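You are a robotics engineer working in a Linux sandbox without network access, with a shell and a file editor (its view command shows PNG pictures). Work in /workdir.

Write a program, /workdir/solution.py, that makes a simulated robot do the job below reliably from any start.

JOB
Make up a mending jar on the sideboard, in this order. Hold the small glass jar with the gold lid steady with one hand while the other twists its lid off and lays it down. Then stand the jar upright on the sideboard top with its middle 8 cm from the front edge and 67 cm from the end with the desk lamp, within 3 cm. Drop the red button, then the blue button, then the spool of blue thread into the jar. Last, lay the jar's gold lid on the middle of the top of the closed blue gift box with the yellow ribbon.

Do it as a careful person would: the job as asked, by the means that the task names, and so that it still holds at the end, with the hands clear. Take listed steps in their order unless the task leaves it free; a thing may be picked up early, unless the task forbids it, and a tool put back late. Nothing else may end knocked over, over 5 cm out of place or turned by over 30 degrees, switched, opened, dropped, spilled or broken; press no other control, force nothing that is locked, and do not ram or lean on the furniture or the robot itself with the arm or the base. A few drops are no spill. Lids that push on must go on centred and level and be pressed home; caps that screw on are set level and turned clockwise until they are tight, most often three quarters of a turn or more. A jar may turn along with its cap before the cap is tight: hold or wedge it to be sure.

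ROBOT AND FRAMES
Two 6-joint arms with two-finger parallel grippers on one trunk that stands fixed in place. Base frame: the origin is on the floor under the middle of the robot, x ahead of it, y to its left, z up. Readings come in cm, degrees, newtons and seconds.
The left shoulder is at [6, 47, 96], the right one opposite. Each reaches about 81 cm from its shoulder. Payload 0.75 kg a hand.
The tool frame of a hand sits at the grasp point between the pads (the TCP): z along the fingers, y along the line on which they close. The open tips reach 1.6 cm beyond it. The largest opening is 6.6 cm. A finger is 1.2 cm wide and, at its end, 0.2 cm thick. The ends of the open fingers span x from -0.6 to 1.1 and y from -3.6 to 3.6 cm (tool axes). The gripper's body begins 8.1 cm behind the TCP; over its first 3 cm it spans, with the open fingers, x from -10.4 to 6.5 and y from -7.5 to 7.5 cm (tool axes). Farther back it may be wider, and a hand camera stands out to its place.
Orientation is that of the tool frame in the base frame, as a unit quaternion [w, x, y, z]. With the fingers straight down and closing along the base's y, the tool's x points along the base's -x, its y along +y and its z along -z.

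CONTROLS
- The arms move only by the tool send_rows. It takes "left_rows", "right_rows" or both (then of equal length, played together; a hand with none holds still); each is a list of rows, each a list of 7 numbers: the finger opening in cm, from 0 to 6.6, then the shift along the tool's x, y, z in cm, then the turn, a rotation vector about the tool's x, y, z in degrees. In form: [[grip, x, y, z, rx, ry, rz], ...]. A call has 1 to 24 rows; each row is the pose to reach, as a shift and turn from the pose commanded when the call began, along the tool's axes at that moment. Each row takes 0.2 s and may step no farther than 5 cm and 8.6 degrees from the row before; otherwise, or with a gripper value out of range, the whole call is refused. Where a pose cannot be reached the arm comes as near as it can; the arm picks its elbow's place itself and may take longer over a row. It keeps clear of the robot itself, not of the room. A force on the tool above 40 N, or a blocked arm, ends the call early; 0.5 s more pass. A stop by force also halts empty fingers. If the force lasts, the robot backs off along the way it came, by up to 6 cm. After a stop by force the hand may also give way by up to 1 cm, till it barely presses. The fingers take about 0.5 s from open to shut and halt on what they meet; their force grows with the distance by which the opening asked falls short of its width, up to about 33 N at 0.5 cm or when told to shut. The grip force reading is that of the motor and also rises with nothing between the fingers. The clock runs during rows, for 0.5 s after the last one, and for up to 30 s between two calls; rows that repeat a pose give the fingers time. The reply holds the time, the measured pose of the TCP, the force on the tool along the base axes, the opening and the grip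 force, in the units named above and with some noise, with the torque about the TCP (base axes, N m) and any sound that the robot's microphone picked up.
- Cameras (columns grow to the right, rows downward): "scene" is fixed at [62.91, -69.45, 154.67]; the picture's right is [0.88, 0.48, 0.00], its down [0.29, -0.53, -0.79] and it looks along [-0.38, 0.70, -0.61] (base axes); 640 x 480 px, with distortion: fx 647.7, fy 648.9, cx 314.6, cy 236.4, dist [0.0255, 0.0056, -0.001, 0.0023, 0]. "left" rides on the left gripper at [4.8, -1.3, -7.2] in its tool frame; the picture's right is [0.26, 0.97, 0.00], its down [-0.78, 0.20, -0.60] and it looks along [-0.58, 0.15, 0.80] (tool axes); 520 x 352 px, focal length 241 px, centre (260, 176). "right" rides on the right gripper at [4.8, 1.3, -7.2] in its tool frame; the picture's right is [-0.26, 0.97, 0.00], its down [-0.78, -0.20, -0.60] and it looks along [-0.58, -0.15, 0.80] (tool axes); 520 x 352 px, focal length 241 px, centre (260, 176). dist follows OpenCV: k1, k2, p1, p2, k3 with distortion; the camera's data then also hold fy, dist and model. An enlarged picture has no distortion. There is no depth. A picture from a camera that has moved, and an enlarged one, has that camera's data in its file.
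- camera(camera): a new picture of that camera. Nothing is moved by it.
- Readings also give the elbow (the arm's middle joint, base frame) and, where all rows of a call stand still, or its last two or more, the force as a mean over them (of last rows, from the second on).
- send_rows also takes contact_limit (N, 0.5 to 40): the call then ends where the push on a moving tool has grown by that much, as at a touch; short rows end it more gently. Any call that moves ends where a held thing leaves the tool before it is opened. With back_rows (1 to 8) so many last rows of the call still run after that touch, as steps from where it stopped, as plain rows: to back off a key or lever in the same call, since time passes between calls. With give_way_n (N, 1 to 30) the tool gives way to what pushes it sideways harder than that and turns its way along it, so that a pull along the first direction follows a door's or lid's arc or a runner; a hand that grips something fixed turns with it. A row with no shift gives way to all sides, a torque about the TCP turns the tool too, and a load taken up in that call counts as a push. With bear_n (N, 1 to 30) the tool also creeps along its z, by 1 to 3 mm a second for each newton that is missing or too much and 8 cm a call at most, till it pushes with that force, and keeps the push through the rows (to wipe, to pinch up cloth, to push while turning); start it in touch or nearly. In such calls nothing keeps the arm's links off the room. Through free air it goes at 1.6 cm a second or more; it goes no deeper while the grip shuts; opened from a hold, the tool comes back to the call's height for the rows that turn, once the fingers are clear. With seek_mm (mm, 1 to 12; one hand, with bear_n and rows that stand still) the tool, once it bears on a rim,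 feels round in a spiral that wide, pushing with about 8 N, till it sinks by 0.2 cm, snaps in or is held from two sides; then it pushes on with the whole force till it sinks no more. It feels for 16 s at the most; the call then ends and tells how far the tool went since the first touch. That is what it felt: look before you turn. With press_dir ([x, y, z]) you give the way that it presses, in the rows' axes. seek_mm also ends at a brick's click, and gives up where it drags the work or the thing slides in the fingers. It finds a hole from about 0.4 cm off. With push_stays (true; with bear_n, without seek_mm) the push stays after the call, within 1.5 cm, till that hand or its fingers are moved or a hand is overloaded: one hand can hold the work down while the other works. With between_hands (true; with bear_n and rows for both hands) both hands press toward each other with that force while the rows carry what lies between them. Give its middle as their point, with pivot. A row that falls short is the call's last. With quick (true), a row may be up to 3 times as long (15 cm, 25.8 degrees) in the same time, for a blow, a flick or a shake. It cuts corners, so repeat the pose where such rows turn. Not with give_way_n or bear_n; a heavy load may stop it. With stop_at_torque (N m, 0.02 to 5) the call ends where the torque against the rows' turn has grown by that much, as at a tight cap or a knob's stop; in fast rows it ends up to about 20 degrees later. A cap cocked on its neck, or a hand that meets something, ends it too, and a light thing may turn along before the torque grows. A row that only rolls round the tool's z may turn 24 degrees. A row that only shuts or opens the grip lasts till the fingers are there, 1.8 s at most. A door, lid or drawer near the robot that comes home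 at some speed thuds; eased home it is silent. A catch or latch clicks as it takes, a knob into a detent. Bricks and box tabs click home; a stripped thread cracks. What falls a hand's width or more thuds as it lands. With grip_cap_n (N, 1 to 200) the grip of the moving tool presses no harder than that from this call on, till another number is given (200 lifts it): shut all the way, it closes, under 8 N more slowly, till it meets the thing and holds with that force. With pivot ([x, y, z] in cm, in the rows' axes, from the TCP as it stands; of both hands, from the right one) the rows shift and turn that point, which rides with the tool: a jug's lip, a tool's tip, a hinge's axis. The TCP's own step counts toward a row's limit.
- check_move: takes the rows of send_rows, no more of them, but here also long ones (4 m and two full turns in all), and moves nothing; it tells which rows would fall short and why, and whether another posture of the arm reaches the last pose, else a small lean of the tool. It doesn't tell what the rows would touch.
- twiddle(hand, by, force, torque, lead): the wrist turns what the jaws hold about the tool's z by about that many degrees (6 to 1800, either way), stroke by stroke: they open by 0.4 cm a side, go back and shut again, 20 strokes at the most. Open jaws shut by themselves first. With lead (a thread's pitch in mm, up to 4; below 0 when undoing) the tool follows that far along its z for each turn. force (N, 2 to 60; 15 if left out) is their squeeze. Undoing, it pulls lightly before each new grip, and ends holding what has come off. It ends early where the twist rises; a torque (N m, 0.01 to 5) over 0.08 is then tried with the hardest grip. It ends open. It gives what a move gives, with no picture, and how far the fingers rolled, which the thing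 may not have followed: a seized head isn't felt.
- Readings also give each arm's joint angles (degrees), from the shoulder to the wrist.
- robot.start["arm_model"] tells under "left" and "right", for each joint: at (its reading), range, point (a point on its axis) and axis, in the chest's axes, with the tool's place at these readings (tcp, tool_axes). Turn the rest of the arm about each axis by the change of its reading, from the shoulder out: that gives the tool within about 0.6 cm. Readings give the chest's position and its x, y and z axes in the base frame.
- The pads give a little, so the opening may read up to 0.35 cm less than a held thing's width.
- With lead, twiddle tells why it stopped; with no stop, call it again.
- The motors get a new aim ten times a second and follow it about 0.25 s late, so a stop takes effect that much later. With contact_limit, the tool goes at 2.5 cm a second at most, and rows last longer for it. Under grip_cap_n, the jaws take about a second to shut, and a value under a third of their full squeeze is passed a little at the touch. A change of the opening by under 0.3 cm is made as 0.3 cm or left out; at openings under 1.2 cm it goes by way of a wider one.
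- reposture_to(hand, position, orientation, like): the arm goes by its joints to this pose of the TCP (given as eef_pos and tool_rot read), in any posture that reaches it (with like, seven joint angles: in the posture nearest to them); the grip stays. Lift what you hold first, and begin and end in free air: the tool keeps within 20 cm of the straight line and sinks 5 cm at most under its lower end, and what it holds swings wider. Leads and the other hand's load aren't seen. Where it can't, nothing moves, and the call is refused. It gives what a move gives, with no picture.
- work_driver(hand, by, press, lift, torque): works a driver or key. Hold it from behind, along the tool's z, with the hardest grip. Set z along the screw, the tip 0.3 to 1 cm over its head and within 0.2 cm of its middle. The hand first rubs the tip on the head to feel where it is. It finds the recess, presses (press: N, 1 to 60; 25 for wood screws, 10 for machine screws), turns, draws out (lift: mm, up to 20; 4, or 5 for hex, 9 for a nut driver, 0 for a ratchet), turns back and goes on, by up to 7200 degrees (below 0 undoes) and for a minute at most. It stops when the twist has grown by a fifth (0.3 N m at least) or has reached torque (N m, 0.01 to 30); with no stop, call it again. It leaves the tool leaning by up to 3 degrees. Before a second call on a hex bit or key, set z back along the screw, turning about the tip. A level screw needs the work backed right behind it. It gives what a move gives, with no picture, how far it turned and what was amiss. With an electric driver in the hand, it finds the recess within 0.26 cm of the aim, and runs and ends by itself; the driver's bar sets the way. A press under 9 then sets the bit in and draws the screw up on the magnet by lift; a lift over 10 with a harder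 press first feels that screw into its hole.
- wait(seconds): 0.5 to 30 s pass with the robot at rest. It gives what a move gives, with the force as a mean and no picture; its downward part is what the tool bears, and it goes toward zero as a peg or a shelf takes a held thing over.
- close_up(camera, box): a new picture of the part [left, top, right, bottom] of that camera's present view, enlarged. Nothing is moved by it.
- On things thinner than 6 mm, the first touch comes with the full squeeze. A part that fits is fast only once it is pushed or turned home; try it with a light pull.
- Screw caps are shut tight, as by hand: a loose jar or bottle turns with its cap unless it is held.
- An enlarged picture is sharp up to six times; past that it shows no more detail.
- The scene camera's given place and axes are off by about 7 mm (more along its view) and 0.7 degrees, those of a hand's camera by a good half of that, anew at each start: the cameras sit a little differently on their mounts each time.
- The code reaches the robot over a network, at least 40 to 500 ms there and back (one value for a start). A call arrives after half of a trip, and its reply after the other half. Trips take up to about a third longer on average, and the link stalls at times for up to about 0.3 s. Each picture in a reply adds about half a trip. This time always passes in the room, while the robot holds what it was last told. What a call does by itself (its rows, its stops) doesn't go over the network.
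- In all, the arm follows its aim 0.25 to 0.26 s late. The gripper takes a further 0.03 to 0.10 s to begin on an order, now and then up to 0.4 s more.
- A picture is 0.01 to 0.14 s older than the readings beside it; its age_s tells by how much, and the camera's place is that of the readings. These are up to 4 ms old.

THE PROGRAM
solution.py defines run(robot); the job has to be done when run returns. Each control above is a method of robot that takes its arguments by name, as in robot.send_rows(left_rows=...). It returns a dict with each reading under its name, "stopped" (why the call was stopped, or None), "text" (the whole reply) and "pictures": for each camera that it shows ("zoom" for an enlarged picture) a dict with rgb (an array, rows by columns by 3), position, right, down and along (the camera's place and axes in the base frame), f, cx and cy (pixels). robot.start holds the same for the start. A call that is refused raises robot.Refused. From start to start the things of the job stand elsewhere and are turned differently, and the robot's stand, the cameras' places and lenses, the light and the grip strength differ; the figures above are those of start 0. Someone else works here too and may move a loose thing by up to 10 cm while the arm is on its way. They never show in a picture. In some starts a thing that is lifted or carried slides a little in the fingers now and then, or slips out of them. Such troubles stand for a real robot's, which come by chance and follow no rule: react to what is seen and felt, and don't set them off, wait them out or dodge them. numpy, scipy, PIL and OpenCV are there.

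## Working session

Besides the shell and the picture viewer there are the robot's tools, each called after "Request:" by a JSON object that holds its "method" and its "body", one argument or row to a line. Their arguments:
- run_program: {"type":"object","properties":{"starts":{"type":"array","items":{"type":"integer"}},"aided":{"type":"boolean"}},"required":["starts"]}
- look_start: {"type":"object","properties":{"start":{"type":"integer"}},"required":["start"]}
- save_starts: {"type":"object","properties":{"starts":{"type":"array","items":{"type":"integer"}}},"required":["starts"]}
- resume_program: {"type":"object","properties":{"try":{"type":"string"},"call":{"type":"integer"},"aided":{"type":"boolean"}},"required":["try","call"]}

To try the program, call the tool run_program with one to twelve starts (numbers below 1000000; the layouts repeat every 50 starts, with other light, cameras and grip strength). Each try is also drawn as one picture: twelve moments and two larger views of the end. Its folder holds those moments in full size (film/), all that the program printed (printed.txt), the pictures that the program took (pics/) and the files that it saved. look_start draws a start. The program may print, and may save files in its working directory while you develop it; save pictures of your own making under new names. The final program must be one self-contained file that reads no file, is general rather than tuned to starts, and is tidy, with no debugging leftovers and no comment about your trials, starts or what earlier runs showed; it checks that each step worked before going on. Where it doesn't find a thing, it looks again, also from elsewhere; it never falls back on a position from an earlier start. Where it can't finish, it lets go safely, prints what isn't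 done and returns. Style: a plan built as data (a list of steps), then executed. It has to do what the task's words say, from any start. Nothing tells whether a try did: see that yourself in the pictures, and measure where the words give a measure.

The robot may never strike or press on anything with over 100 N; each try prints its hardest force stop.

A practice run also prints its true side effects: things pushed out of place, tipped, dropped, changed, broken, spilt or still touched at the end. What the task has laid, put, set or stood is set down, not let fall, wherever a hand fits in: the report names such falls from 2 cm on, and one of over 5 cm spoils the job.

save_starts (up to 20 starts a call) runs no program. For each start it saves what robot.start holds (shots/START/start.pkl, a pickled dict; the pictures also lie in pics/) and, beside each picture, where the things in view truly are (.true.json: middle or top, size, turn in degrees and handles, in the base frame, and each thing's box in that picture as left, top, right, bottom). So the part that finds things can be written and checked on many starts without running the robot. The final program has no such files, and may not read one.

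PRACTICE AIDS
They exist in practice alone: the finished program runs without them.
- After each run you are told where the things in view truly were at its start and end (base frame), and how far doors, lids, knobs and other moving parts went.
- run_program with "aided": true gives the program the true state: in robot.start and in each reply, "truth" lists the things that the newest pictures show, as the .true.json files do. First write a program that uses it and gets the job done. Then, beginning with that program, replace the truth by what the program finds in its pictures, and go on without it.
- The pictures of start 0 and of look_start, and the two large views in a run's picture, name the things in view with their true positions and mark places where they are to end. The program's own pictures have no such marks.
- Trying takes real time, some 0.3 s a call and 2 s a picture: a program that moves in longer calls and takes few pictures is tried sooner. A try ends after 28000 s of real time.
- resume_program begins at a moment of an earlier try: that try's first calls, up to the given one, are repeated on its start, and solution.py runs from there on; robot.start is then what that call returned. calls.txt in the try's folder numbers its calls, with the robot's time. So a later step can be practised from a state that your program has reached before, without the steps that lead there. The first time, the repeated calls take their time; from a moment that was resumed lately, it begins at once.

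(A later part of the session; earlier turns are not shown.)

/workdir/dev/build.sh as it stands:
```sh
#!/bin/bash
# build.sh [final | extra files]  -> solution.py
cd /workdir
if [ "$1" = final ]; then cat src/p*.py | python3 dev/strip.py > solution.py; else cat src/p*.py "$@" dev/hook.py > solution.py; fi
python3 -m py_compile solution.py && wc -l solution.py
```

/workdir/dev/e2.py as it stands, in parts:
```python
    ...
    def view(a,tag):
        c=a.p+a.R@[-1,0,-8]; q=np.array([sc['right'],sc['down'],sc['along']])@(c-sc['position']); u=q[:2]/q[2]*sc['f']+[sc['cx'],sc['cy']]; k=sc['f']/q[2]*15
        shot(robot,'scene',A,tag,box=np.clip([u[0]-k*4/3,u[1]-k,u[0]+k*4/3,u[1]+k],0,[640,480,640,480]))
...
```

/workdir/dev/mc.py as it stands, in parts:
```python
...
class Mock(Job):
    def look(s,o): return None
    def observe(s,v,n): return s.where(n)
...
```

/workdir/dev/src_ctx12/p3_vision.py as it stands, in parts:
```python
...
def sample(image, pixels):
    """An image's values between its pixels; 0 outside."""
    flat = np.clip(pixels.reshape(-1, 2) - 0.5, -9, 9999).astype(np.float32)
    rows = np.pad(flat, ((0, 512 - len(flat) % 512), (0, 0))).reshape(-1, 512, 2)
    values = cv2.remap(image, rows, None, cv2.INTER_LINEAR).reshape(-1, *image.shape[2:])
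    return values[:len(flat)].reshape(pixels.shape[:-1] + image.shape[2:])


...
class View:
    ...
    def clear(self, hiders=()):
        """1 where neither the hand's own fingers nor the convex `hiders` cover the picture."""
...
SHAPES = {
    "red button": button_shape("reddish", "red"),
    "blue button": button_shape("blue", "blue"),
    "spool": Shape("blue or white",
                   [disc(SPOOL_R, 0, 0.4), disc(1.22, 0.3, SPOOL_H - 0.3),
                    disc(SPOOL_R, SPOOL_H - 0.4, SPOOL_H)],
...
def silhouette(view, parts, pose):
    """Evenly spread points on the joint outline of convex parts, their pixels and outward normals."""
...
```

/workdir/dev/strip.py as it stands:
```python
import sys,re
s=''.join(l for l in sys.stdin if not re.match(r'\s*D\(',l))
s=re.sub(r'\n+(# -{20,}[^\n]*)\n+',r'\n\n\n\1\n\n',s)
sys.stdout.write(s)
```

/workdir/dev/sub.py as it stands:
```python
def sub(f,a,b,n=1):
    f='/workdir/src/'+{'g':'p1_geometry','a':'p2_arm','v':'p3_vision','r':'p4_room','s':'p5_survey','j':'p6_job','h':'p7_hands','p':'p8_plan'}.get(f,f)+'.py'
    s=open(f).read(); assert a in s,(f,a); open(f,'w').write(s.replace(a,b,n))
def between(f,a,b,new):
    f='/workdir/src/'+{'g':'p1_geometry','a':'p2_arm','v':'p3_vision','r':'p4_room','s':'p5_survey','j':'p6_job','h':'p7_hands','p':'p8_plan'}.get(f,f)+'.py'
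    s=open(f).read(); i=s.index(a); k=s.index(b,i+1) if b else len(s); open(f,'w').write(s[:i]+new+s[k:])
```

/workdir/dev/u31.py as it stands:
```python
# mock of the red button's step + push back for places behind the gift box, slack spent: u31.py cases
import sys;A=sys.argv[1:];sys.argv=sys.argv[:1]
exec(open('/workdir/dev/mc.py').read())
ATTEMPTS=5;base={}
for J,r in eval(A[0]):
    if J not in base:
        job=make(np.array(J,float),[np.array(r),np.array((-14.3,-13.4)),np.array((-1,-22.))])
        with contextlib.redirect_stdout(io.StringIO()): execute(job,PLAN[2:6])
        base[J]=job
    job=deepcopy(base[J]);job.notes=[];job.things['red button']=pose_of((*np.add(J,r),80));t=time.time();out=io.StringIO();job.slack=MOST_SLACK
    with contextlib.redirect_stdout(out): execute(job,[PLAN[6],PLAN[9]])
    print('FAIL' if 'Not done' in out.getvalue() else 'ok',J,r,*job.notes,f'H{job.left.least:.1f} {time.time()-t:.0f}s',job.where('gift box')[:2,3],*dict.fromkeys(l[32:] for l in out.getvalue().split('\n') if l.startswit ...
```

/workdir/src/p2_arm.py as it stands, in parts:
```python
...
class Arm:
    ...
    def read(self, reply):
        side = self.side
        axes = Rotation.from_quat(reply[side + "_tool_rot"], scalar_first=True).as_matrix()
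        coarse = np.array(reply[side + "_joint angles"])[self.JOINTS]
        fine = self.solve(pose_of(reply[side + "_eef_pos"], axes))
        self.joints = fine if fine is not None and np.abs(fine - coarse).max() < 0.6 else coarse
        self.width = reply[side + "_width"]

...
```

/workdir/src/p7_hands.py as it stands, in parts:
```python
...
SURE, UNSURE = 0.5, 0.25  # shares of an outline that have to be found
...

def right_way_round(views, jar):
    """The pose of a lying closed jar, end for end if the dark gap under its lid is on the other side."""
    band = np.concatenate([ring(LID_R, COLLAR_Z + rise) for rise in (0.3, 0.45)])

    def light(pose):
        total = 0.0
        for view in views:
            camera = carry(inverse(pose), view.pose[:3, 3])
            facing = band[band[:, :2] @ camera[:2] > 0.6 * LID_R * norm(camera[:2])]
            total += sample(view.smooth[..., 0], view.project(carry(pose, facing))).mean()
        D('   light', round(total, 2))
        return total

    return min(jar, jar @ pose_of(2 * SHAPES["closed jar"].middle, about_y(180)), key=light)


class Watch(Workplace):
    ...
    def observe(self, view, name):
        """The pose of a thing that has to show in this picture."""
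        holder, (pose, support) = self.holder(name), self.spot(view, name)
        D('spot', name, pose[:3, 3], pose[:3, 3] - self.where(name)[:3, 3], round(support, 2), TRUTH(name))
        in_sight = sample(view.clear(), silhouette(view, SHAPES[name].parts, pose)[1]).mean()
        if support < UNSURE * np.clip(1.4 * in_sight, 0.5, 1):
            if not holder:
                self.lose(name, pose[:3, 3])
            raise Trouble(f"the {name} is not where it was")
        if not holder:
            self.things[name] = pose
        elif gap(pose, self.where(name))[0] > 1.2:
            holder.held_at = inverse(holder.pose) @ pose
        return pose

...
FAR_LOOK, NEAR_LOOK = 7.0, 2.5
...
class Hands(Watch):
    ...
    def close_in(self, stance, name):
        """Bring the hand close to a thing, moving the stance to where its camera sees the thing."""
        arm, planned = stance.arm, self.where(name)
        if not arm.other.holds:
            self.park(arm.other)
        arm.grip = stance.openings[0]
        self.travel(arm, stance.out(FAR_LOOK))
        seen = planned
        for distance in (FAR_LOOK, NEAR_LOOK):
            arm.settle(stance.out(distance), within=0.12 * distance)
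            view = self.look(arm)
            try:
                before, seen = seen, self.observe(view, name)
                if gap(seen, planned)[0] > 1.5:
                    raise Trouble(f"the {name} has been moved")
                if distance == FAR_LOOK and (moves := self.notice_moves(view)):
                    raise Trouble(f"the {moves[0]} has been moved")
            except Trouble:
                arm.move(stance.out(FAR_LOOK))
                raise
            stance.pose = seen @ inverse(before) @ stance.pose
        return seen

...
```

View /workdir/dev/m.png

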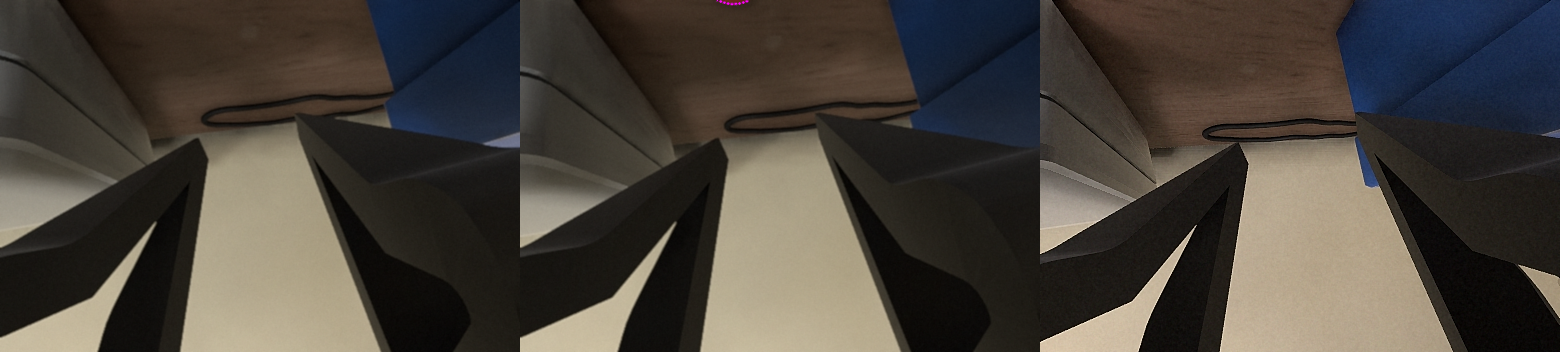

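```bash
cd /workdir && cat > dev/e1.py <<'E'
exec(open('dev/sub.py').read())
sub('h','''        in_sight = sample(view.clear(), silhouette(view, SHAPES[name].parts, pose)[1]).mean()
        if support < UNSURE * np.clip(1.4 * in_sight, 0.5, 1):''','''        if support < UNSURE * np.clip(1.4 * share_in_sight(view, name, pose), 0.5, 1):''')
sub('h','''def right_way_round(''','''def share_in_sight(view, name, pose):
    """How much of a thing's outline would lie in a picture and clear of the fingers."""
    return sample(view.clear(), silhouette(view, SHAPES[name].parts, pose)[1]).mean()


def right_way_round(''')
sub('h','''            view = self.look(arm)
            try:
                before, seen = seen, self.observe(view, name)
''','''            view, before = self.look(arm), seen
            try:
                if distance == NEAR_LOOK or share_in_sight(view, name, seen) > 0.3:
                    seen = self.observe(view, name)
''')
E
python3 dev/e1.py; dev/build.sh; cat dev/mc.py | head -70
```

```text
2207 solution.py
# kinematic mock: python3 dev/mc.py first last  (random layouts)
exec(open('/workdir/dev/off.py').read())
import io,contextlib
from copy import deepcopy
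LINES=[]
def D(*a): LINES.append((*a,round(time.process_time())))
BASE=job_at('024_start70',42);BJ=BASE.things['gift box'][:3,3].copy()
SEEN=[layout(s) for s in STARTS]
def send(s,aims):
    s.aim=aims[-1];s.joints=s.aim-s.trail*s.STICTION-s.offsets;s.ncalls+=1;s.least=min([s.least]+[s.headroom(a-s.trail*s.STICTION) for a in aims])
    if os.environ.get('LOWH') and (h:=min(s.headroom(a-s.trail*s.STICTION) for a in aims))<0.3:
        import traceback;print('LOWH',round(h,1),[f.name for f in traceback.extract_stack()][-8:-1],file=sys.stderr)
    if not s.holds: s.width=s.grip
def set_grip(s,o):
    s.grip=o;s.width=s.next_width if o==0 and s.next_width else o;s.next_width=0;return s.width
if os.environ.get('FULL'): Arm.wipe=lambda s,sh:s.move(shifted(s.pose,sh),.5)
Arm.send=send;Arm.set_grip=set_grip;Arm.touch_down=lambda s,t:s.settle(t);Arm.next_width=0;Arm.ncalls=0
class Mock(Job):
    def look(s,o): return None
    def observe(s,v,n): return s.where(n)
    def notice_moves(s,*v): return []
    def check_grasp(s,v): pass
    def shows_in_jar(s,v,n): return True
    def survey(s): pass
    def clings(s,v,n): return False
    def close_in(s,st,n):
        r=Job.close_in(s,st,n);st.arm.next_width=st.openings[-1] if len(st.openings)>1 else 5.1*(st.openings[0]>0);return r
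    def try_lid(s): s.right.move(backed(s.right.pose,1.8))
    def pick(s,st,n): s.notes.append(f'{n[:4]}:{st.arm.side[0]}{st.room:.1f}' if st else n[:4]+':NONE');return Job.pick(s,st,n)
    def drag(s,n,st,sh): s.notes.append(f'DRAG:{st.arm.side[0]}{st.room:.1f}{np.round(sh[:2],1).tolist()}');return Job.drag(s,n,st,sh)
    def push_box(s,st,l): s.notes.append(f'PUSH:{st.arm.side[0]}{st.room:.1f}[{l:.1f}]');return Job.push_box(s,st,l)
    def spot(s,v,n): return s.where(n),1
    def refit(s,v,n,p): return p,1
def make(J,rel):
    job=deepcopy(BASE);job.__class__=Mock;job.notes=[]
    class RB: Refused=KeyboardInterrupt;log=[]
    job.robot=RB
    for a in job.arms:
        a.offsets[:]=0;a.aim=a.joints.copy();a.trail=np.zeros(6)
    J=np.r_[J[:2],80.]
    job.things={'gift box':pose_of(J),'closed jar':pose_of(J+BOW_H*UP),'corner':pose_of(J+(-16.1,52.7,0)),'cash box':pose_of(J+(13.1,-26,0)),'till':pose_of(J+(3,-65,0))}
    for a in job.arms: a.overhead=[Solid(job.things['corner'],*LAMP_SHADE,round=True)];a.least=9
    for n,p in zip(SMALL_THINGS,rel): job.things[n]=pose_of(J+(*p[:2],0))
    P=carry(job.things['corner'],job.places)-J;b=np.ones(P.shape[:2],np.float32)
    for c in ((-9,-29),(-11,-33),(-9,-37),(-11,-41)): b[norm(P[...,:2]-c)<1.3]=0
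    b[(P[...,0]>17)|(P[...,0]<-16)]=0;job.bare=b
    return job
def draw_layout(seed):
    g=np.random.default_rng(seed)
    while True:
        L=SEEN[g.integers(len(SEEN))];J=L['J'];rel=[]
        for k,n in enumerate(('red','blue','spool')):
            M=SEEN[g.integers(len(SEEN))];p=(M[n]-M['J'])[:2]
            if p[0]>5: J=M['J']
            rel.append(p+g.normal(size=2)*1.5)
        box=lambda p,lo,hi:norm(np.maximum(np.maximum(np.array(lo)-p,p-hi),0))
        if all(norm(rel[i]-rel[j])>5 for i in range(3) for j in range(i)) and all(box(p,(-7,-7),(7,7))>2.5 and box(p,(4.8,-38),(21,-13.7))>2.9+(k==2) and (k<2 or box(p,(1,-26),(5,-26))>1.8) and norm(p-(-8,-14))>4.6 and p[0]>-15 and min(norm(p-c) for c in ((-9,-29),(-11,-33),(-9,-37)))>3 for k,p in enumerate(rel)): return J,rel
def trial(J,rel,tag=''):
    job=make(J,rel);t=time.time();out=io.StringIO();LINES.clear()
    global ATTEMPTS;ATTEMPTS=int(os.environ.get('ATT',2))
    with contextlib.redirect_stdout(out): execute(job,PLAN[1:])
    msg=list(dict.fromkeys(l for l in out.getvalue().split('\n') if l and not l.startswith('Not done')))
    print(tag,'FAIL' if 'Not done' in out.getvalue() else 'ok',J[:2].astype(int),np.round(rel,1).tolist(),' '.join(job.notes),f'H{job.left.least:.1f} {time.time()-t:.0f}s',*msg,flush=True)
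    return job
if __name__=='__main__' and len(sys.argv)>2:
    for seed in range(int(sys.argv[1]),int(sys.argv[2])): trial(*draw_layout(seed),seed)
```

```bash
cd /workdir && sed -i 's/^class Mock(Job):/def share_in_sight(*a): return 1\nclass Mock(Job):/' dev/mc.py && sed -i 's/job.slack=MOST_SLACK$/job.slack=0/; s/^ATTEMPTS=5/ATTEMPTS=7/' dev/u31.py && (FULL=1 timeout 400 python3 dev/u31.py "[((45,13),(10,-4.2)),((45,13),(10.2,-4.4)),((40,8),(11.2,-4.1)),((45,18),(10.9,-6.4))]" & FULL=1 timeout 400 python3 dev/u31.py "[((50,8),(10,-3.7)),((50,8),(9.7,-3.9))]"; wait) 2>&1 | cut -c1-330
```

```text
ok (45, 13) (10, -4.2) DRAG:l0.4[0.9, 4.5] DRAG:l1.6[0.0, 4.4] red :l0.8 H0.9 20s [45. 13.]
ok (45, 13) (10.2, -4.4) DRAG:l0.4[0.7, 12.1] red :l1.8 H0.8 9s [45. 13.]
ok (40, 8) (11.2, -4.1) DRAG:l1.6[2.7, 6.8] red :l1.3 H0.1 13s [40.  8.]
ok (45, 18) (10.9, -6.4) DRAG:l0.8[0.0, 12.1] red :l1.5 H3.6 12s [45. 18.]
ok (50, 8) (10, -3.7) red :NONE red :NONE PUSH:r1.4[6.0] DRAG:r1.0[-1.3, -1.1] DRAG:r1.5[-1.0, -0.9] red :NONE DRAG:r1.6[-0.7, -0.6] DRAG:r1.6[-1.2, -1.9] red :r0.8 PUSH:l1.4[-6.0] H0.8 201s [50.  8.] : no hand can get at the red button
ok (50, 8) (9.7, -3.9) red :NONE red :NONE PUSH:r1.4[6.0] DRAG:r0.9[-2.2, -2.0] DRAG:r1.5[-0.7, -0.4] red :r0.4 PUSH:l1.4[-6.0] H0.8 149s [50.  8.] : no hand can get at the red button
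```

```bash
cd /workdir && dev/build.sh
```

```text
2207 solution.py
```

Request:
{"method": "run_program", "body": {
  "starts": [264,564,614,563,338,341,248],
  "aided": true
}}

```text
start 264: the program ran to its end; ended at 600 s after 358 calls; force stops 0; side effects: none; picture: runs/065_start264/film.png
truly, at the start (base frame, cm): small honey jar middle [45.0, 13.0, 95.5], turned -90.0 degrees; sideboard top top [49.8, -4.0, 80.0], turned -90.0 degrees; coat button middle [55.0, 8.8, 80.2], turned -142.0 degrees; jar small top [45.0, 13.0, 92.7], turned -90.0 degrees; coat button middle [31.7, -14.2, 80.2], turned 97.0 degrees; thread spool middle [36.0, -8.1, 82.1], turned 66.0 degrees; small honey jar lid middle [45.0, 13.0, 98.2], turned -90.0 degrees; gift box lid middle [45.0, 13.0, 89.7], turned -90.0 degrees; fifty pence till key middle [41.0, -46.4, 93.4], slid to -0.0 (shut 0.0, open 0.4); one pound fifty till key middle [41.0, -52.0, 93.4], slid to -0.0 (shut 0.0, open 0.4); twenty pence till key middle [41.0, -40.8, 93.4], slid to -0.0 (shut 0.0, open 0.4); clear till key middle [41.0, -57.6, 93.4], slid to -0.0 (shut 0.0, open 0.4); cash till key middle [41.0, -63.2, 93.4], slid to -0.0 (shut 0.0, open 0.4); shop till middle [48.0, -52.0, 90.2], turned -90.0 degrees; till drawer middle [42.6, -52.0, 83.2], slid to 0.0 (shut 0.0, open 15.0); gift box middle [45.0, 13.0, 84.8], turned -90.0 degrees
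truly, at the end (base frame, cm): small honey jar middle [37.0, -1.2, 83.2], turned -74.0 degrees; sideboard top top [49.8, -4.0, 80.0], turned -90.0 degrees; coat button middle [36.9, -1.6, 80.6], turned -123.0 degrees; jar small top [37.0, -1.2, 80.4], turned -74.0 degrees; coat button middle [37.3, -1.3, 81.1], turned 100.0 degrees; thread spool middle [37.5, -1.2, 83.5], turned 58.0 degrees; small honey jar lid middle [45.2, 12.9, 92.9], turned 47.0 degrees; gift box lid middle [45.1, 13.0, 89.7], turned -90.0 degrees; twenty pence till key middle [41.0, -40.8, 93.4], slid to -0.0 (shut 0.0, open 0.4); fifty pence till key middle [41.0, -46.4, 93.4], slid to -0.0 (shut 0.0, open 0.4); one pound fifty till key middle [41.0, -52.0, 93.4], slid to -0.0 (shut 0.0, open 0.4); coin middle [34.0, -28.0, 80.1], turned -90.0 degrees; coin middle [36.0, -24.0, 80.1], turned -90.0 degrees; coin middle [34.0, -20.0, 80.1], turned -90.0 degrees; coin middle [36.0, -16.0, 80.1], turned -90.0 degrees
truly, parts that move: fifty pence till key slides from 0 (shut) to 4 (open) mm: -0 at the start, -0 to -0 on the way, -0 at the end; one pound fifty till key slides from 0 (shut) to 4 (open) mm: -0 at the start, -0 to -0 on the way, -0 at the end; twenty pence till key slides from 0 (shut) to 4 (open) mm: -0 at the start, -0 to -0 on the way, -0 at the end; clear till key slides from 0 (shut) to 4 (open) mm: -0 at the start, -0 to -0 on the way, -0 at the end; cash till key slides from 0 (shut) to 4 (open) mm: -0 at the start, -0 to -0 on the way, -0 at the end; till drawer slides from 0 (shut) to 150 (open) mm: 0 at the start, 0 to 0 on the way, 0 at the end; desk lamp switch slides from 0 (shut) to 2 (open) mm: -0 at the start, -0 to -0 on the way, -0 at the end; cash box key turns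 from 0 (shut) to 90 (open) degrees: 0 at the start, 0 to 0 on the way, 0 at the end
drop the red button into the jar: the left hand cannot reach where it has to go
drop the red button into the jar: the red button has been moved

start 564: the program ran to its end; ended at 627 s after 418 calls; force stops 0; side effects: none; picture: runs/065_start564/film.png
truly, at the start (base frame, cm): small honey jar middle [45.0, 13.0, 95.5], turned -90.0 degrees; sideboard top top [49.8, -4.0, 80.0], turned -90.0 degrees; coat button middle [55.0, 8.8, 80.2], turned -142.0 degrees; jar small top [45.0, 13.0, 92.7], turned -90.0 degrees; coat button middle [31.7, -14.2, 80.2], turned 97.0 degrees; thread spool middle [36.0, -8.1, 82.1], turned 66.0 degrees; small honey jar lid middle [45.0, 13.0, 98.2], turned -90.0 degrees; gift box lid middle [45.0, 13.0, 89.7], turned -90.0 degrees; fifty pence till key middle [41.0, -46.4, 93.4], slid to -0.0 (shut 0.0, open 0.4); one pound fifty till key middle [41.0, -52.0, 93.4], slid to -0.0 (shut 0.0, open 0.4); twenty pence till key middle [41.0, -40.8, 93.4], slid to -0.0 (shut 0.0, open 0.4); clear till key middle [41.0, -57.6, 93.4], slid to -0.0 (shut 0.0, open 0.4); cash till key middle [41.0, -63.2, 93.4], slid to -0.0 (shut 0.0, open 0.4); shop till middle [48.0, -52.0, 90.2], turned -90.0 degrees; till drawer middle [42.6, -52.0, 83.2], slid to 0.0 (shut 0.0, open 15.0); gift box middle [45.0, 13.0, 84.8], turned -90.0 degrees
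truly, at the end (base frame, cm): small honey jar middle [37.1, -1.1, 83.2], turned -64.0 degrees; sideboard top top [49.8, -4.0, 80.0], turned -90.0 degrees; jar small top [37.1, -1.1, 80.4], turned -64.0 degrees; coat button middle [37.6, -0.6, 81.1], turned 103.0 degrees; thread spool middle [37.1, -1.4, 83.5], turned 67.0 degrees; small honey jar lid middle [45.2, 12.7, 92.9], turned 77.0 degrees; gift box lid middle [45.0, 13.0, 89.7], turned -90.0 degrees; twenty pence till key middle [41.0, -40.8, 93.4], slid to -0.0 (shut 0.0, open 0.4); fifty pence till key middle [41.0, -46.4, 93.4], slid to -0.0 (shut 0.0, open 0.4); one pound fifty till key middle [41.0, -52.0, 93.4], slid to -0.0 (shut 0.0, open 0.4); coin middle [34.0, -28.0, 80.1], turned -90.0 degrees; coin middle [36.0, -24.0, 80.1], turned -90.0 degrees; coin middle [34.0, -20.0, 80.1], turned -90.0 degrees; clear till key middle [41.0, -57.6, 93.4], slid to -0.0 (shut 0.0, open 0.4); coin middle [36.0, -16.0, 80.1], turned -90.0 degrees
truly, parts that move: fifty pence till key slides from 0 (shut) to 4 (open) mm: -0 at the start, -0 to -0 on the way, -0 at the end; one pound fifty till key slides from 0 (shut) to 4 (open) mm: -0 at the start, -0 to -0 on the way, -0 at the end; twenty pence till key slides from 0 (shut) to 4 (open) mm: -0 at the start, -0 to -0 on the way, -0 at the end; clear till key slides from 0 (shut) to 4 (open) mm: -0 at the start, -0 to -0 on the way, -0 at the end; cash till key slides from 0 (shut) to 4 (open) mm: -0 at the start, -0 to -0 on the way, -0 at the end; till drawer slides from 0 (shut) to 150 (open) mm: 0 at the start, 0 to 0 on the way, 0 at the end; desk lamp switch slides from 0 (shut) to 2 (open) mm: -0 at the start, -0 to -0 on the way, -0 at the end;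 cash box key turns from 0 (shut) to 90 (open) degrees: 0 at the start, 0 to 0 on the way, 0 at the end
drop the red button into the jar: the red button has slipped out of the fingers

start 614: the program ran to its end; ended at 588 s after 365 calls; force stops 0; side effects: none; picture: runs/065_start614/film.png
truly, at the start (base frame, cm): small honey jar middle [45.0, 13.0, 95.5], turned -90.0 degrees; sideboard top top [49.8, -4.0, 80.0], turned -90.0 degrees; coat button middle [55.0, 8.8, 80.2], turned -142.0 degrees; jar small top [45.0, 13.0, 92.7], turned -90.0 degrees; coat button middle [31.7, -14.2, 80.2], turned 97.0 degrees; thread spool middle [36.0, -8.1, 82.1], turned 66.0 degrees; small honey jar lid middle [45.0, 13.0, 98.2], turned -90.0 degrees; gift box lid middle [45.0, 13.0, 89.7], turned -90.0 degrees; fifty pence till key middle [41.0, -46.4, 93.4], slid to -0.0 (shut 0.0, open 0.4); one pound fifty till key middle [41.0, -52.0, 93.4], slid to -0.0 (shut 0.0, open 0.4); twenty pence till key middle [41.0, -40.8, 93.4], slid to -0.0 (shut 0.0, open 0.4); clear till key middle [41.0, -57.6, 93.4], slid to -0.0 (shut 0.0, open 0.4); cash till key middle [41.0, -63.2, 93.4], slid to -0.0 (shut 0.0, open 0.4); shop till middle [48.0, -52.0, 90.2], turned -90.0 degrees; till drawer middle [42.6, -52.0, 83.2], slid to 0.0 (shut 0.0, open 15.0); gift box middle [45.0, 13.0, 84.8], turned -90.0 degrees
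truly, at the end (base frame, cm): small honey jar middle [37.1, -1.3, 83.2], turned -60.0 degrees; sideboard top top [49.8, -4.0, 80.0], turned -90.0 degrees; coat button middle [37.2, -1.2, 80.6], turned -115.0 degrees; jar small top [37.1, -1.3, 80.4], turned -60.0 degrees; coat button middle [37.8, -0.5, 81.1], turned 99.0 degrees; thread spool middle [37.2, -1.1, 83.5], turned 58.0 degrees; small honey jar lid middle [45.2, 12.6, 92.9], turned 168.0 degrees; gift box lid middle [45.1, 13.0, 89.7], turned -90.0 degrees; twenty pence till key middle [41.0, -40.8, 93.4], slid to -0.0 (shut 0.0, open 0.4); fifty pence till key middle [41.0, -46.4, 93.4], slid to -0.0 (shut 0.0, open 0.4); one pound fifty till key middle [41.0, -52.0, 93.4], slid to -0.0 (shut 0.0, open 0.4); coin middle [34.0, -28.0, 80.1], turned -90.0 degrees; coin middle [36.0, -24.0, 80.1], turned -90.0 degrees; coin middle [34.0, -20.0, 80.1], turned -90.0 degrees; clear till key middle [41.0, -57.6, 93.4], slid to -0.0 (shut 0.0, open 0.4); coin middle [36.0, -16.0, 80.1], turned -90.0 degrees
truly, parts that move: fifty pence till key slides from 0 (shut) to 4 (open) mm: -0 at the start, -0 to -0 on the way, -0 at the end; one pound fifty till key slides from 0 (shut) to 4 (open) mm: -0 at the start, -0 to -0 on the way, -0 at the end; twenty pence till key slides from 0 (shut) to 4 (open) mm: -0 at the start, -0 to -0 on the way, -0 at the end; clear till key slides from 0 (shut) to 4 (open) mm: -0 at the start, -0 to -0 on the way, -0 at the end; cash till key slides from 0 (shut) to 4 (open) mm: -0 at the start, -0 to -0 on the way, -0 at the end; till drawer slides from 0 (shut) to 150 (open) mm: 0 at the start, 0 to 0 on the way, 0 at the end; cash box key turns from 0 (shut) to 90 (open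) degrees: 0 at the start, 0 to 0 on the way, 0 at the end; cash box lid turns from 0 (shut) to 105 (open) degrees: -0 at the start, -0 to -0 on the way, -0 at the end
drop the red button into the jar: the fingers have missed the red button
drop the red button into the jar: the red button has been moved

start 563: the program ran to its end; ended at 500 s after 316 calls; force stops 0; side effects: none; picture: runs/065_start563/film.png
truly, at the start (base frame, cm): small honey jar middle [40.0, 8.0, 95.5], turned -90.0 degrees; sideboard top top [44.8, -9.0, 80.0], turned -90.0 degrees; coat button middle [51.2, 3.9, 80.2], turned -180.0 degrees; jar small top [40.0, 8.0, 92.7], turned -90.0 degrees; coat button middle [36.1, -13.2, 80.2], turned 41.0 degrees; thread spool middle [26.0, -13.6, 82.1], turned 66.0 degrees; small honey jar lid middle [40.0, 8.0, 98.2], turned -90.0 degrees; gift box lid middle [40.0, 8.0, 89.7], turned -90.0 degrees; twenty pence till key middle [36.0, -45.8, 93.4], slid to -0.0 (shut 0.0, open 0.4); fifty pence till key middle [36.0, -51.4, 93.4], slid to -0.0 (shut 0.0, open 0.4); one pound fifty till key middle [36.0, -57.0, 93.4], slid to -0.0 (shut 0.0, open 0.4); clear till key middle [36.0, -62.6, 93.4], slid to -0.0 (shut 0.0, open 0.4); cash till key middle [36.0, -68.2, 93.4], slid to -0.0 (shut 0.0, open 0.4); shop till middle [43.0, -57.0, 90.2], turned -90.0 degrees; till drawer middle [37.6, -57.0, 83.2], slid to 0.0 (shut 0.0, open 15.0); gift box middle [40.0, 8.0, 84.8], turned -90.0 degrees
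truly, at the end (base frame, cm): small honey jar middle [32.0, -6.6, 83.2], turned -109.0 degrees; sideboard top top [44.8, -9.0, 80.0], turned -90.0 degrees; coat button middle [31.8, -6.7, 80.6], turned -171.0 degrees; jar small top [32.0, -6.6, 80.4], turned -109.0 degrees; coat button middle [31.1, -6.9, 81.1], turned 42.0 degrees; thread spool middle [32.0, -6.7, 83.5], turned 67.0 degrees; small honey jar lid middle [40.3, 8.4, 92.9], turned 91.0 degrees; gift box lid middle [40.0, 8.0, 89.7], turned -90.0 degrees; twenty pence till key middle [36.0, -45.8, 93.4], slid to -0.0 (shut 0.0, open 0.4); fifty pence till key middle [36.0, -51.4, 93.4], slid to -0.0 (shut 0.0, open 0.4); coin middle [29.0, -33.0, 80.1], turned -90.0 degrees; coin middle [29.0, -25.0, 80.1], turned -90.0 degrees; coin middle [31.0, -29.0, 80.1], turned -90.0 degrees; coin middle [31.0, -21.0, 80.1], turned -90.0 degrees; cash box key middle [43.9, -18.1, 83.6], turned to 0.0 degrees (shut 0.0, open 90.0); desk lamp middle [44.7, 49.5, 102.8], turned -93.0 degrees
truly, parts that move: twenty pence till key slides from 0 (shut) to 4 (open) mm: -0 at the start, -0 to -0 on the way, -0 at the end; fifty pence till key slides from 0 (shut) to 4 (open) mm: -0 at the start, -0 to -0 on the way, -0 at the end; one pound fifty till key slides from 0 (shut) to 4 (open) mm: -0 at the start, -0 to -0 on the way, -0 at the end; clear till key slides from 0 (shut) to 4 (open) mm: -0 at the start, -0 to -0 on the way, -0 at the end; cash till key slides from 0 (shut) to 4 (open) mm: -0 at the start, -0 to -0 on the way, -0 at the end; till drawer slides from 0 (shut) to 150 (open) mm: 0 at the start, 0 to 0 on the way, 0 at the end; desk lamp switch slides from 0 (shut) to 2 (open) mm: -0 at the start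, -0 to -0 on the way, -0 at the end; cash box key turns from 0 (shut) to 90 (open) degrees: 0 at the start, 0 to 0 on the way, 0 at the end

start 338: the program ran to its end; ended at 744 s after 484 calls; force stops 0; side effects: none; picture: runs/065_start338/film.png
truly, at the start (base frame, cm): small honey jar middle [45.0, 18.0, 95.5], turned -90.0 degrees; coat button middle [55.9, 11.6, 80.2], turned 38.0 degrees; jar small top [45.0, 18.0, 92.7], turned -90.0 degrees; coat button middle [34.0, -4.4, 80.2], turned 164.0 degrees; thread spool middle [30.0, 0.6, 82.1], turned 165.0 degrees; small honey jar lid middle [45.0, 18.0, 98.2], turned -90.0 degrees; gift box lid middle [45.0, 18.0, 89.7], turned -90.0 degrees; one pound fifty till key middle [41.0, -47.0, 93.4], slid to -0.0 (shut 0.0, open 0.4); clear till key middle [41.0, -52.6, 93.4], slid to -0.0 (shut 0.0, open 0.4); fifty pence till key middle [41.0, -41.4, 93.4], slid to -0.0 (shut 0.0, open 0.4); cash till key middle [41.0, -58.2, 93.4], slid to -0.0 (shut 0.0, open 0.4); twenty pence till key middle [41.0, -35.8, 93.4], slid to -0.0 (shut 0.0, open 0.4); shop till middle [48.0, -47.0, 90.2], turned -90.0 degrees; till drawer middle [42.6, -47.0, 83.2], slid to 0.0 (shut 0.0, open 15.0); gift box middle [45.0, 18.0, 84.8], turned -90.0 degrees; coin middle [34.0, -23.0, 80.1], turned -90.0 degrees
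truly, at the end (base frame, cm): small honey jar middle [37.0, 3.8, 83.2], turned -50.0 degrees; sideboard top top [49.8, 1.0, 80.0], turned -90.0 degrees; coat button middle [37.1, 3.8, 80.6], turned 3.0 degrees; jar small top [37.0, 3.8, 80.4], turned -50.0 degrees; coat button middle [36.3, 4.2, 81.1], turned -178.0 degrees; thread spool middle [36.6, 4.0, 83.5], turned 166.0 degrees; small honey jar lid middle [45.0, 17.9, 92.9], turned 112.0 degrees; gift box lid middle [44.8, 18.1, 89.7], turned -89.0 degrees; twenty pence till key middle [41.0, -35.8, 93.4], slid to -0.0 (shut 0.0, open 0.4); fifty pence till key middle [41.0, -41.4, 93.4], slid to -0.0 (shut 0.0, open 0.4); one pound fifty till key middle [41.0, -47.0, 93.4], slid to -0.0 (shut 0.0, open 0.4); clear till key middle [41.0, -52.6, 93.4], slid to -0.0 (shut 0.0, open 0.4); coin middle [34.0, -23.0, 80.1], turned -90.0 degrees; cash till key middle [41.0, -58.2, 93.4], slid to -0.0 (shut 0.0, open 0.4); coin middle [36.0, -19.0, 80.1], turned -90.0 degrees; coin middle [34.0, -15.0, 80.1], turned -90.0 degrees
truly, parts that move: one pound fifty till key slides from 0 (shut) to 4 (open) mm: -0 at the start, -0 to -0 on the way, -0 at the end; clear till key slides from 0 (shut) to 4 (open) mm: -0 at the start, -0 to -0 on the way, -0 at the end; fifty pence till key slides from 0 (shut) to 4 (open) mm: -0 at the start, -0 to -0 on the way, -0 at the end; cash till key slides from 0 (shut) to 4 (open) mm: -0 at the start, -0 to -0 on the way, -0 at the end; twenty pence till key slides from 0 (shut) to 4 (open) mm: -0 at the start, -0 to -0 on the way, -0 at the end; till drawer slides from 0 (shut) to 150 (open) mm: 0 at the start, 0 to 0 on the way, 0 at the end; desk lamp switch slides from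 0 (shut) to 2 (open) mm: -0 at the start, -0 to -0 on the way, -0 at the end; cash box key turns from 0 (shut) to 90 (open) degrees: 0 at the start, 0 to 0 on the way, 0 at the end
drop the red button into the jar: the red button is not where it was
drop the red button into the jar: the red button is not where it was

start 341: the program ran to its end; ended at 621 s after 414 calls; force stops 0; side effects: none; picture: runs/065_start341/film.png
truly, at the start (base frame, cm): small honey jar middle [50.0, 8.0, 95.5], turned -90.0 degrees; sideboard top top [54.8, -9.0, 80.0], turned -90.0 degrees; coat button middle [60.0, 4.3, 80.2], turned 27.0 degrees; jar small top [50.0, 8.0, 92.7], turned -90.0 degrees; coat button middle [35.7, -5.4, 80.2], turned -150.0 degrees; thread spool middle [49.0, -14.1, 82.1], turned 169.0 degrees; small honey jar lid middle [50.0, 8.0, 98.2], turned -90.0 degrees; gift box lid middle [50.0, 8.0, 89.7], turned -90.0 degrees; twenty pence till key middle [46.0, -45.8, 93.4], slid to -0.0 (shut 0.0, open 0.4); fifty pence till key middle [46.0, -51.4, 93.4], slid to -0.0 (shut 0.0, open 0.4); one pound fifty till key middle [46.0, -57.0, 93.4], slid to -0.0 (shut 0.0, open 0.4); clear till key middle [46.0, -62.6, 93.4], slid to -0.0 (shut 0.0, open 0.4); shop till middle [53.0, -57.0, 90.2], turned -90.0 degrees; till drawer middle [47.6, -57.0, 83.2], slid to 0.0 (shut 0.0, open 15.0); coin middle [39.0, -33.0, 80.1], turned -90.0 degrees; coin middle [41.0, -29.0, 80.1], turned -90.0 degrees
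truly, at the end (base frame, cm): small honey jar middle [43.1, -6.2, 83.2], turned -110.0 degrees; sideboard top top [54.8, -9.0, 80.0], turned -90.0 degrees; coat button middle [43.1, -6.2, 80.6], turned -22.0 degrees; jar small top [43.1, -6.2, 80.4], turned -110.0 degrees; coat button middle [42.7, -6.8, 81.1], turned -132.0 degrees; thread spool middle [43.0, -5.9, 83.5], turned -141.0 degrees; small honey jar lid middle [50.6, 7.7, 92.9], turned 105.0 degrees; gift box lid middle [50.2, 7.7, 89.7], turned -90.0 degrees; twenty pence till key middle [46.0, -45.8, 93.4], slid to -0.0 (shut 0.0, open 0.4); coin middle [39.0, -33.0, 80.1], turned -90.0 degrees; fifty pence till key middle [46.0, -51.4, 93.4], slid to -0.0 (shut 0.0, open 0.4); coin middle [39.0, -25.0, 80.1], turned -90.0 degrees; coin middle [41.0, -29.0, 80.1], turned -90.0 degrees; coin middle [41.0, -21.0, 80.1], turned -90.0 degrees; one pound fifty till key middle [46.0, -57.0, 93.4], slid to -0.0 (shut 0.0, open 0.4)
truly, parts that move: twenty pence till key slides from 0 (shut) to 4 (open) mm: -0 at the start, -0 to -0 on the way, -0 at the end; fifty pence till key slides from 0 (shut) to 4 (open) mm: -0 at the start, -0 to -0 on the way, -0 at the end; one pound fifty till key slides from 0 (shut) to 4 (open) mm: -0 at the start, -0 to -0 on the way, -0 at the end; clear till key slides from 0 (shut) to 4 (open) mm: -0 at the start, -0 to -0 on the way, -0 at the end; till drawer slides from 0 (shut) to 150 (open) mm: 0 at the start, 0 to 0 on the way, 0 at the end; desk lamp switch slides from 0 (shut) to 2 (open) mm: -0 at the start, -0 to -0 on the way, -0 at the end; cash box key turns from 0 (shut) to 90 (open) degrees: 0 at the start, 0 to 0 on the way, 0 at the end; cash box lid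 turns from 0 (shut) to 105 (open) degrees: -0 at the start, -0 to -0 on the way, -0 at the end
drop the red button into the jar: no hand can get at the red button
drop the red button into the jar: no hand can get at the red button

start 248: the program ran to its end; ended at 481 s after 301 calls; force stops 0; side effects: none; picture: runs/065_start248/film.png
truly, at the start (base frame, cm): small honey jar middle [45.0, 8.0, 95.5], turned -90.0 degrees; sideboard top top [49.8, -9.0, 80.0], turned -90.0 degrees; coat button middle [39.9, -11.8, 80.2], turned 53.0 degrees; jar small top [45.0, 8.0, 92.7], turned -90.0 degrees; coat button middle [50.0, -2.1, 80.2], turned -150.0 degrees; thread spool middle [30.4, -10.8, 82.1], turned -123.0 degrees; small honey jar lid middle [45.0, 8.0, 98.2], turned -90.0 degrees; gift box lid middle [45.0, 8.0, 89.7], turned -90.0 degrees; coin middle [36.0, -21.0, 80.1], turned -90.0 degrees; gift box middle [45.0, 8.0, 84.8], turned -90.0 degrees; coin middle [34.0, -25.0, 80.1], turned -90.0 degrees; cash box key middle [48.9, -18.1, 83.6], turned to 0.0 degrees (shut 0.0, open 90.0); coin middle [36.0, -29.0, 80.1], turned -90.0 degrees; coin middle [34.0, -33.0, 80.1], turned -90.0 degrees; cash box lid middle [57.8, -18.0, 87.6], turned to -0.0 degrees (shut 0.0, open 105.0); twenty pence till key middle [41.0, -45.8, 93.4], slid to -0.0 (shut 0.0, open 0.4)
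truly, at the end (base frame, cm): small honey jar middle [37.0, -6.3, 83.2], turned -141.0 degrees; sideboard top top [49.8, -9.0, 80.0], turned -90.0 degrees; coat button middle [37.0, -6.4, 80.6], turned 29.0 degrees; jar small top [37.0, -6.3, 80.4], turned -141.0 degrees; coat button middle [37.2, -6.2, 81.1], turned -150.0 degrees; thread spool middle [36.7, -6.0, 83.5], turned -140.0 degrees; small honey jar lid middle [45.2, 7.9, 92.9], turned -130.0 degrees; gift box lid middle [45.0, 8.0, 89.7], turned -90.0 degrees; twenty pence till key middle [41.0, -45.8, 93.4], slid to -0.0 (shut 0.0, open 0.4); fifty pence till key middle [41.0, -51.4, 93.4], slid to -0.0 (shut 0.0, open 0.4); coin middle [34.0, -33.0, 80.1], turned -90.0 degrees; coin middle [34.0, -25.0, 80.1], turned -90.0 degrees; coin middle [36.0, -29.0, 80.1], turned -90.0 degrees; one pound fifty till key middle [41.0, -57.0, 93.4], slid to -0.0 (shut 0.0, open 0.4); coin middle [36.0, -21.0, 80.1], turned -90.0 degrees; clear till key middle [41.0, -62.6, 93.4], slid to -0.0 (shut 0.0, open 0.4)
truly, parts that move: cash box key turns from 0 (shut) to 90 (open) degrees: 0 at the start, 0 to 0 on the way, 0 at the end; cash box lid turns from 0 (shut) to 105 (open) degrees: -0 at the start, -0 to -0 on the way, -0 at the end; twenty pence till key slides from 0 (shut) to 4 (open) mm: -0 at the start, -0 to -0 on the way, -0 at the end; fifty pence till key slides from 0 (shut) to 4 (open) mm: -0 at the start, -0 to -0 on the way, -0 at the end; one pound fifty till key slides from 0 (shut) to 4 (open) mm: -0 at the start, -0 to -0 on the way, -0 at the end; clear till key slides from 0 (shut) to 4 (open) mm: -0 at the start, -0 to -0 on the way, -0 at the end; desk lamp switch slides from 0 (shut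) to 2 (open) mm: -0 at the start, -0 to -0 on the way, -0 at the end; top sideboard drawer slides from 0 (shut) to 308 (open) mm: 0 at the start, 0 to 0 on the way, 0 at the end
drop the red button into the jar: the red button has been moved
drop the blue button into the jar: no hand can get at the blue button
drop the blue button into the jar: no hand can get at the blue button
drop the blue button into the jar: the jar has been moved
```

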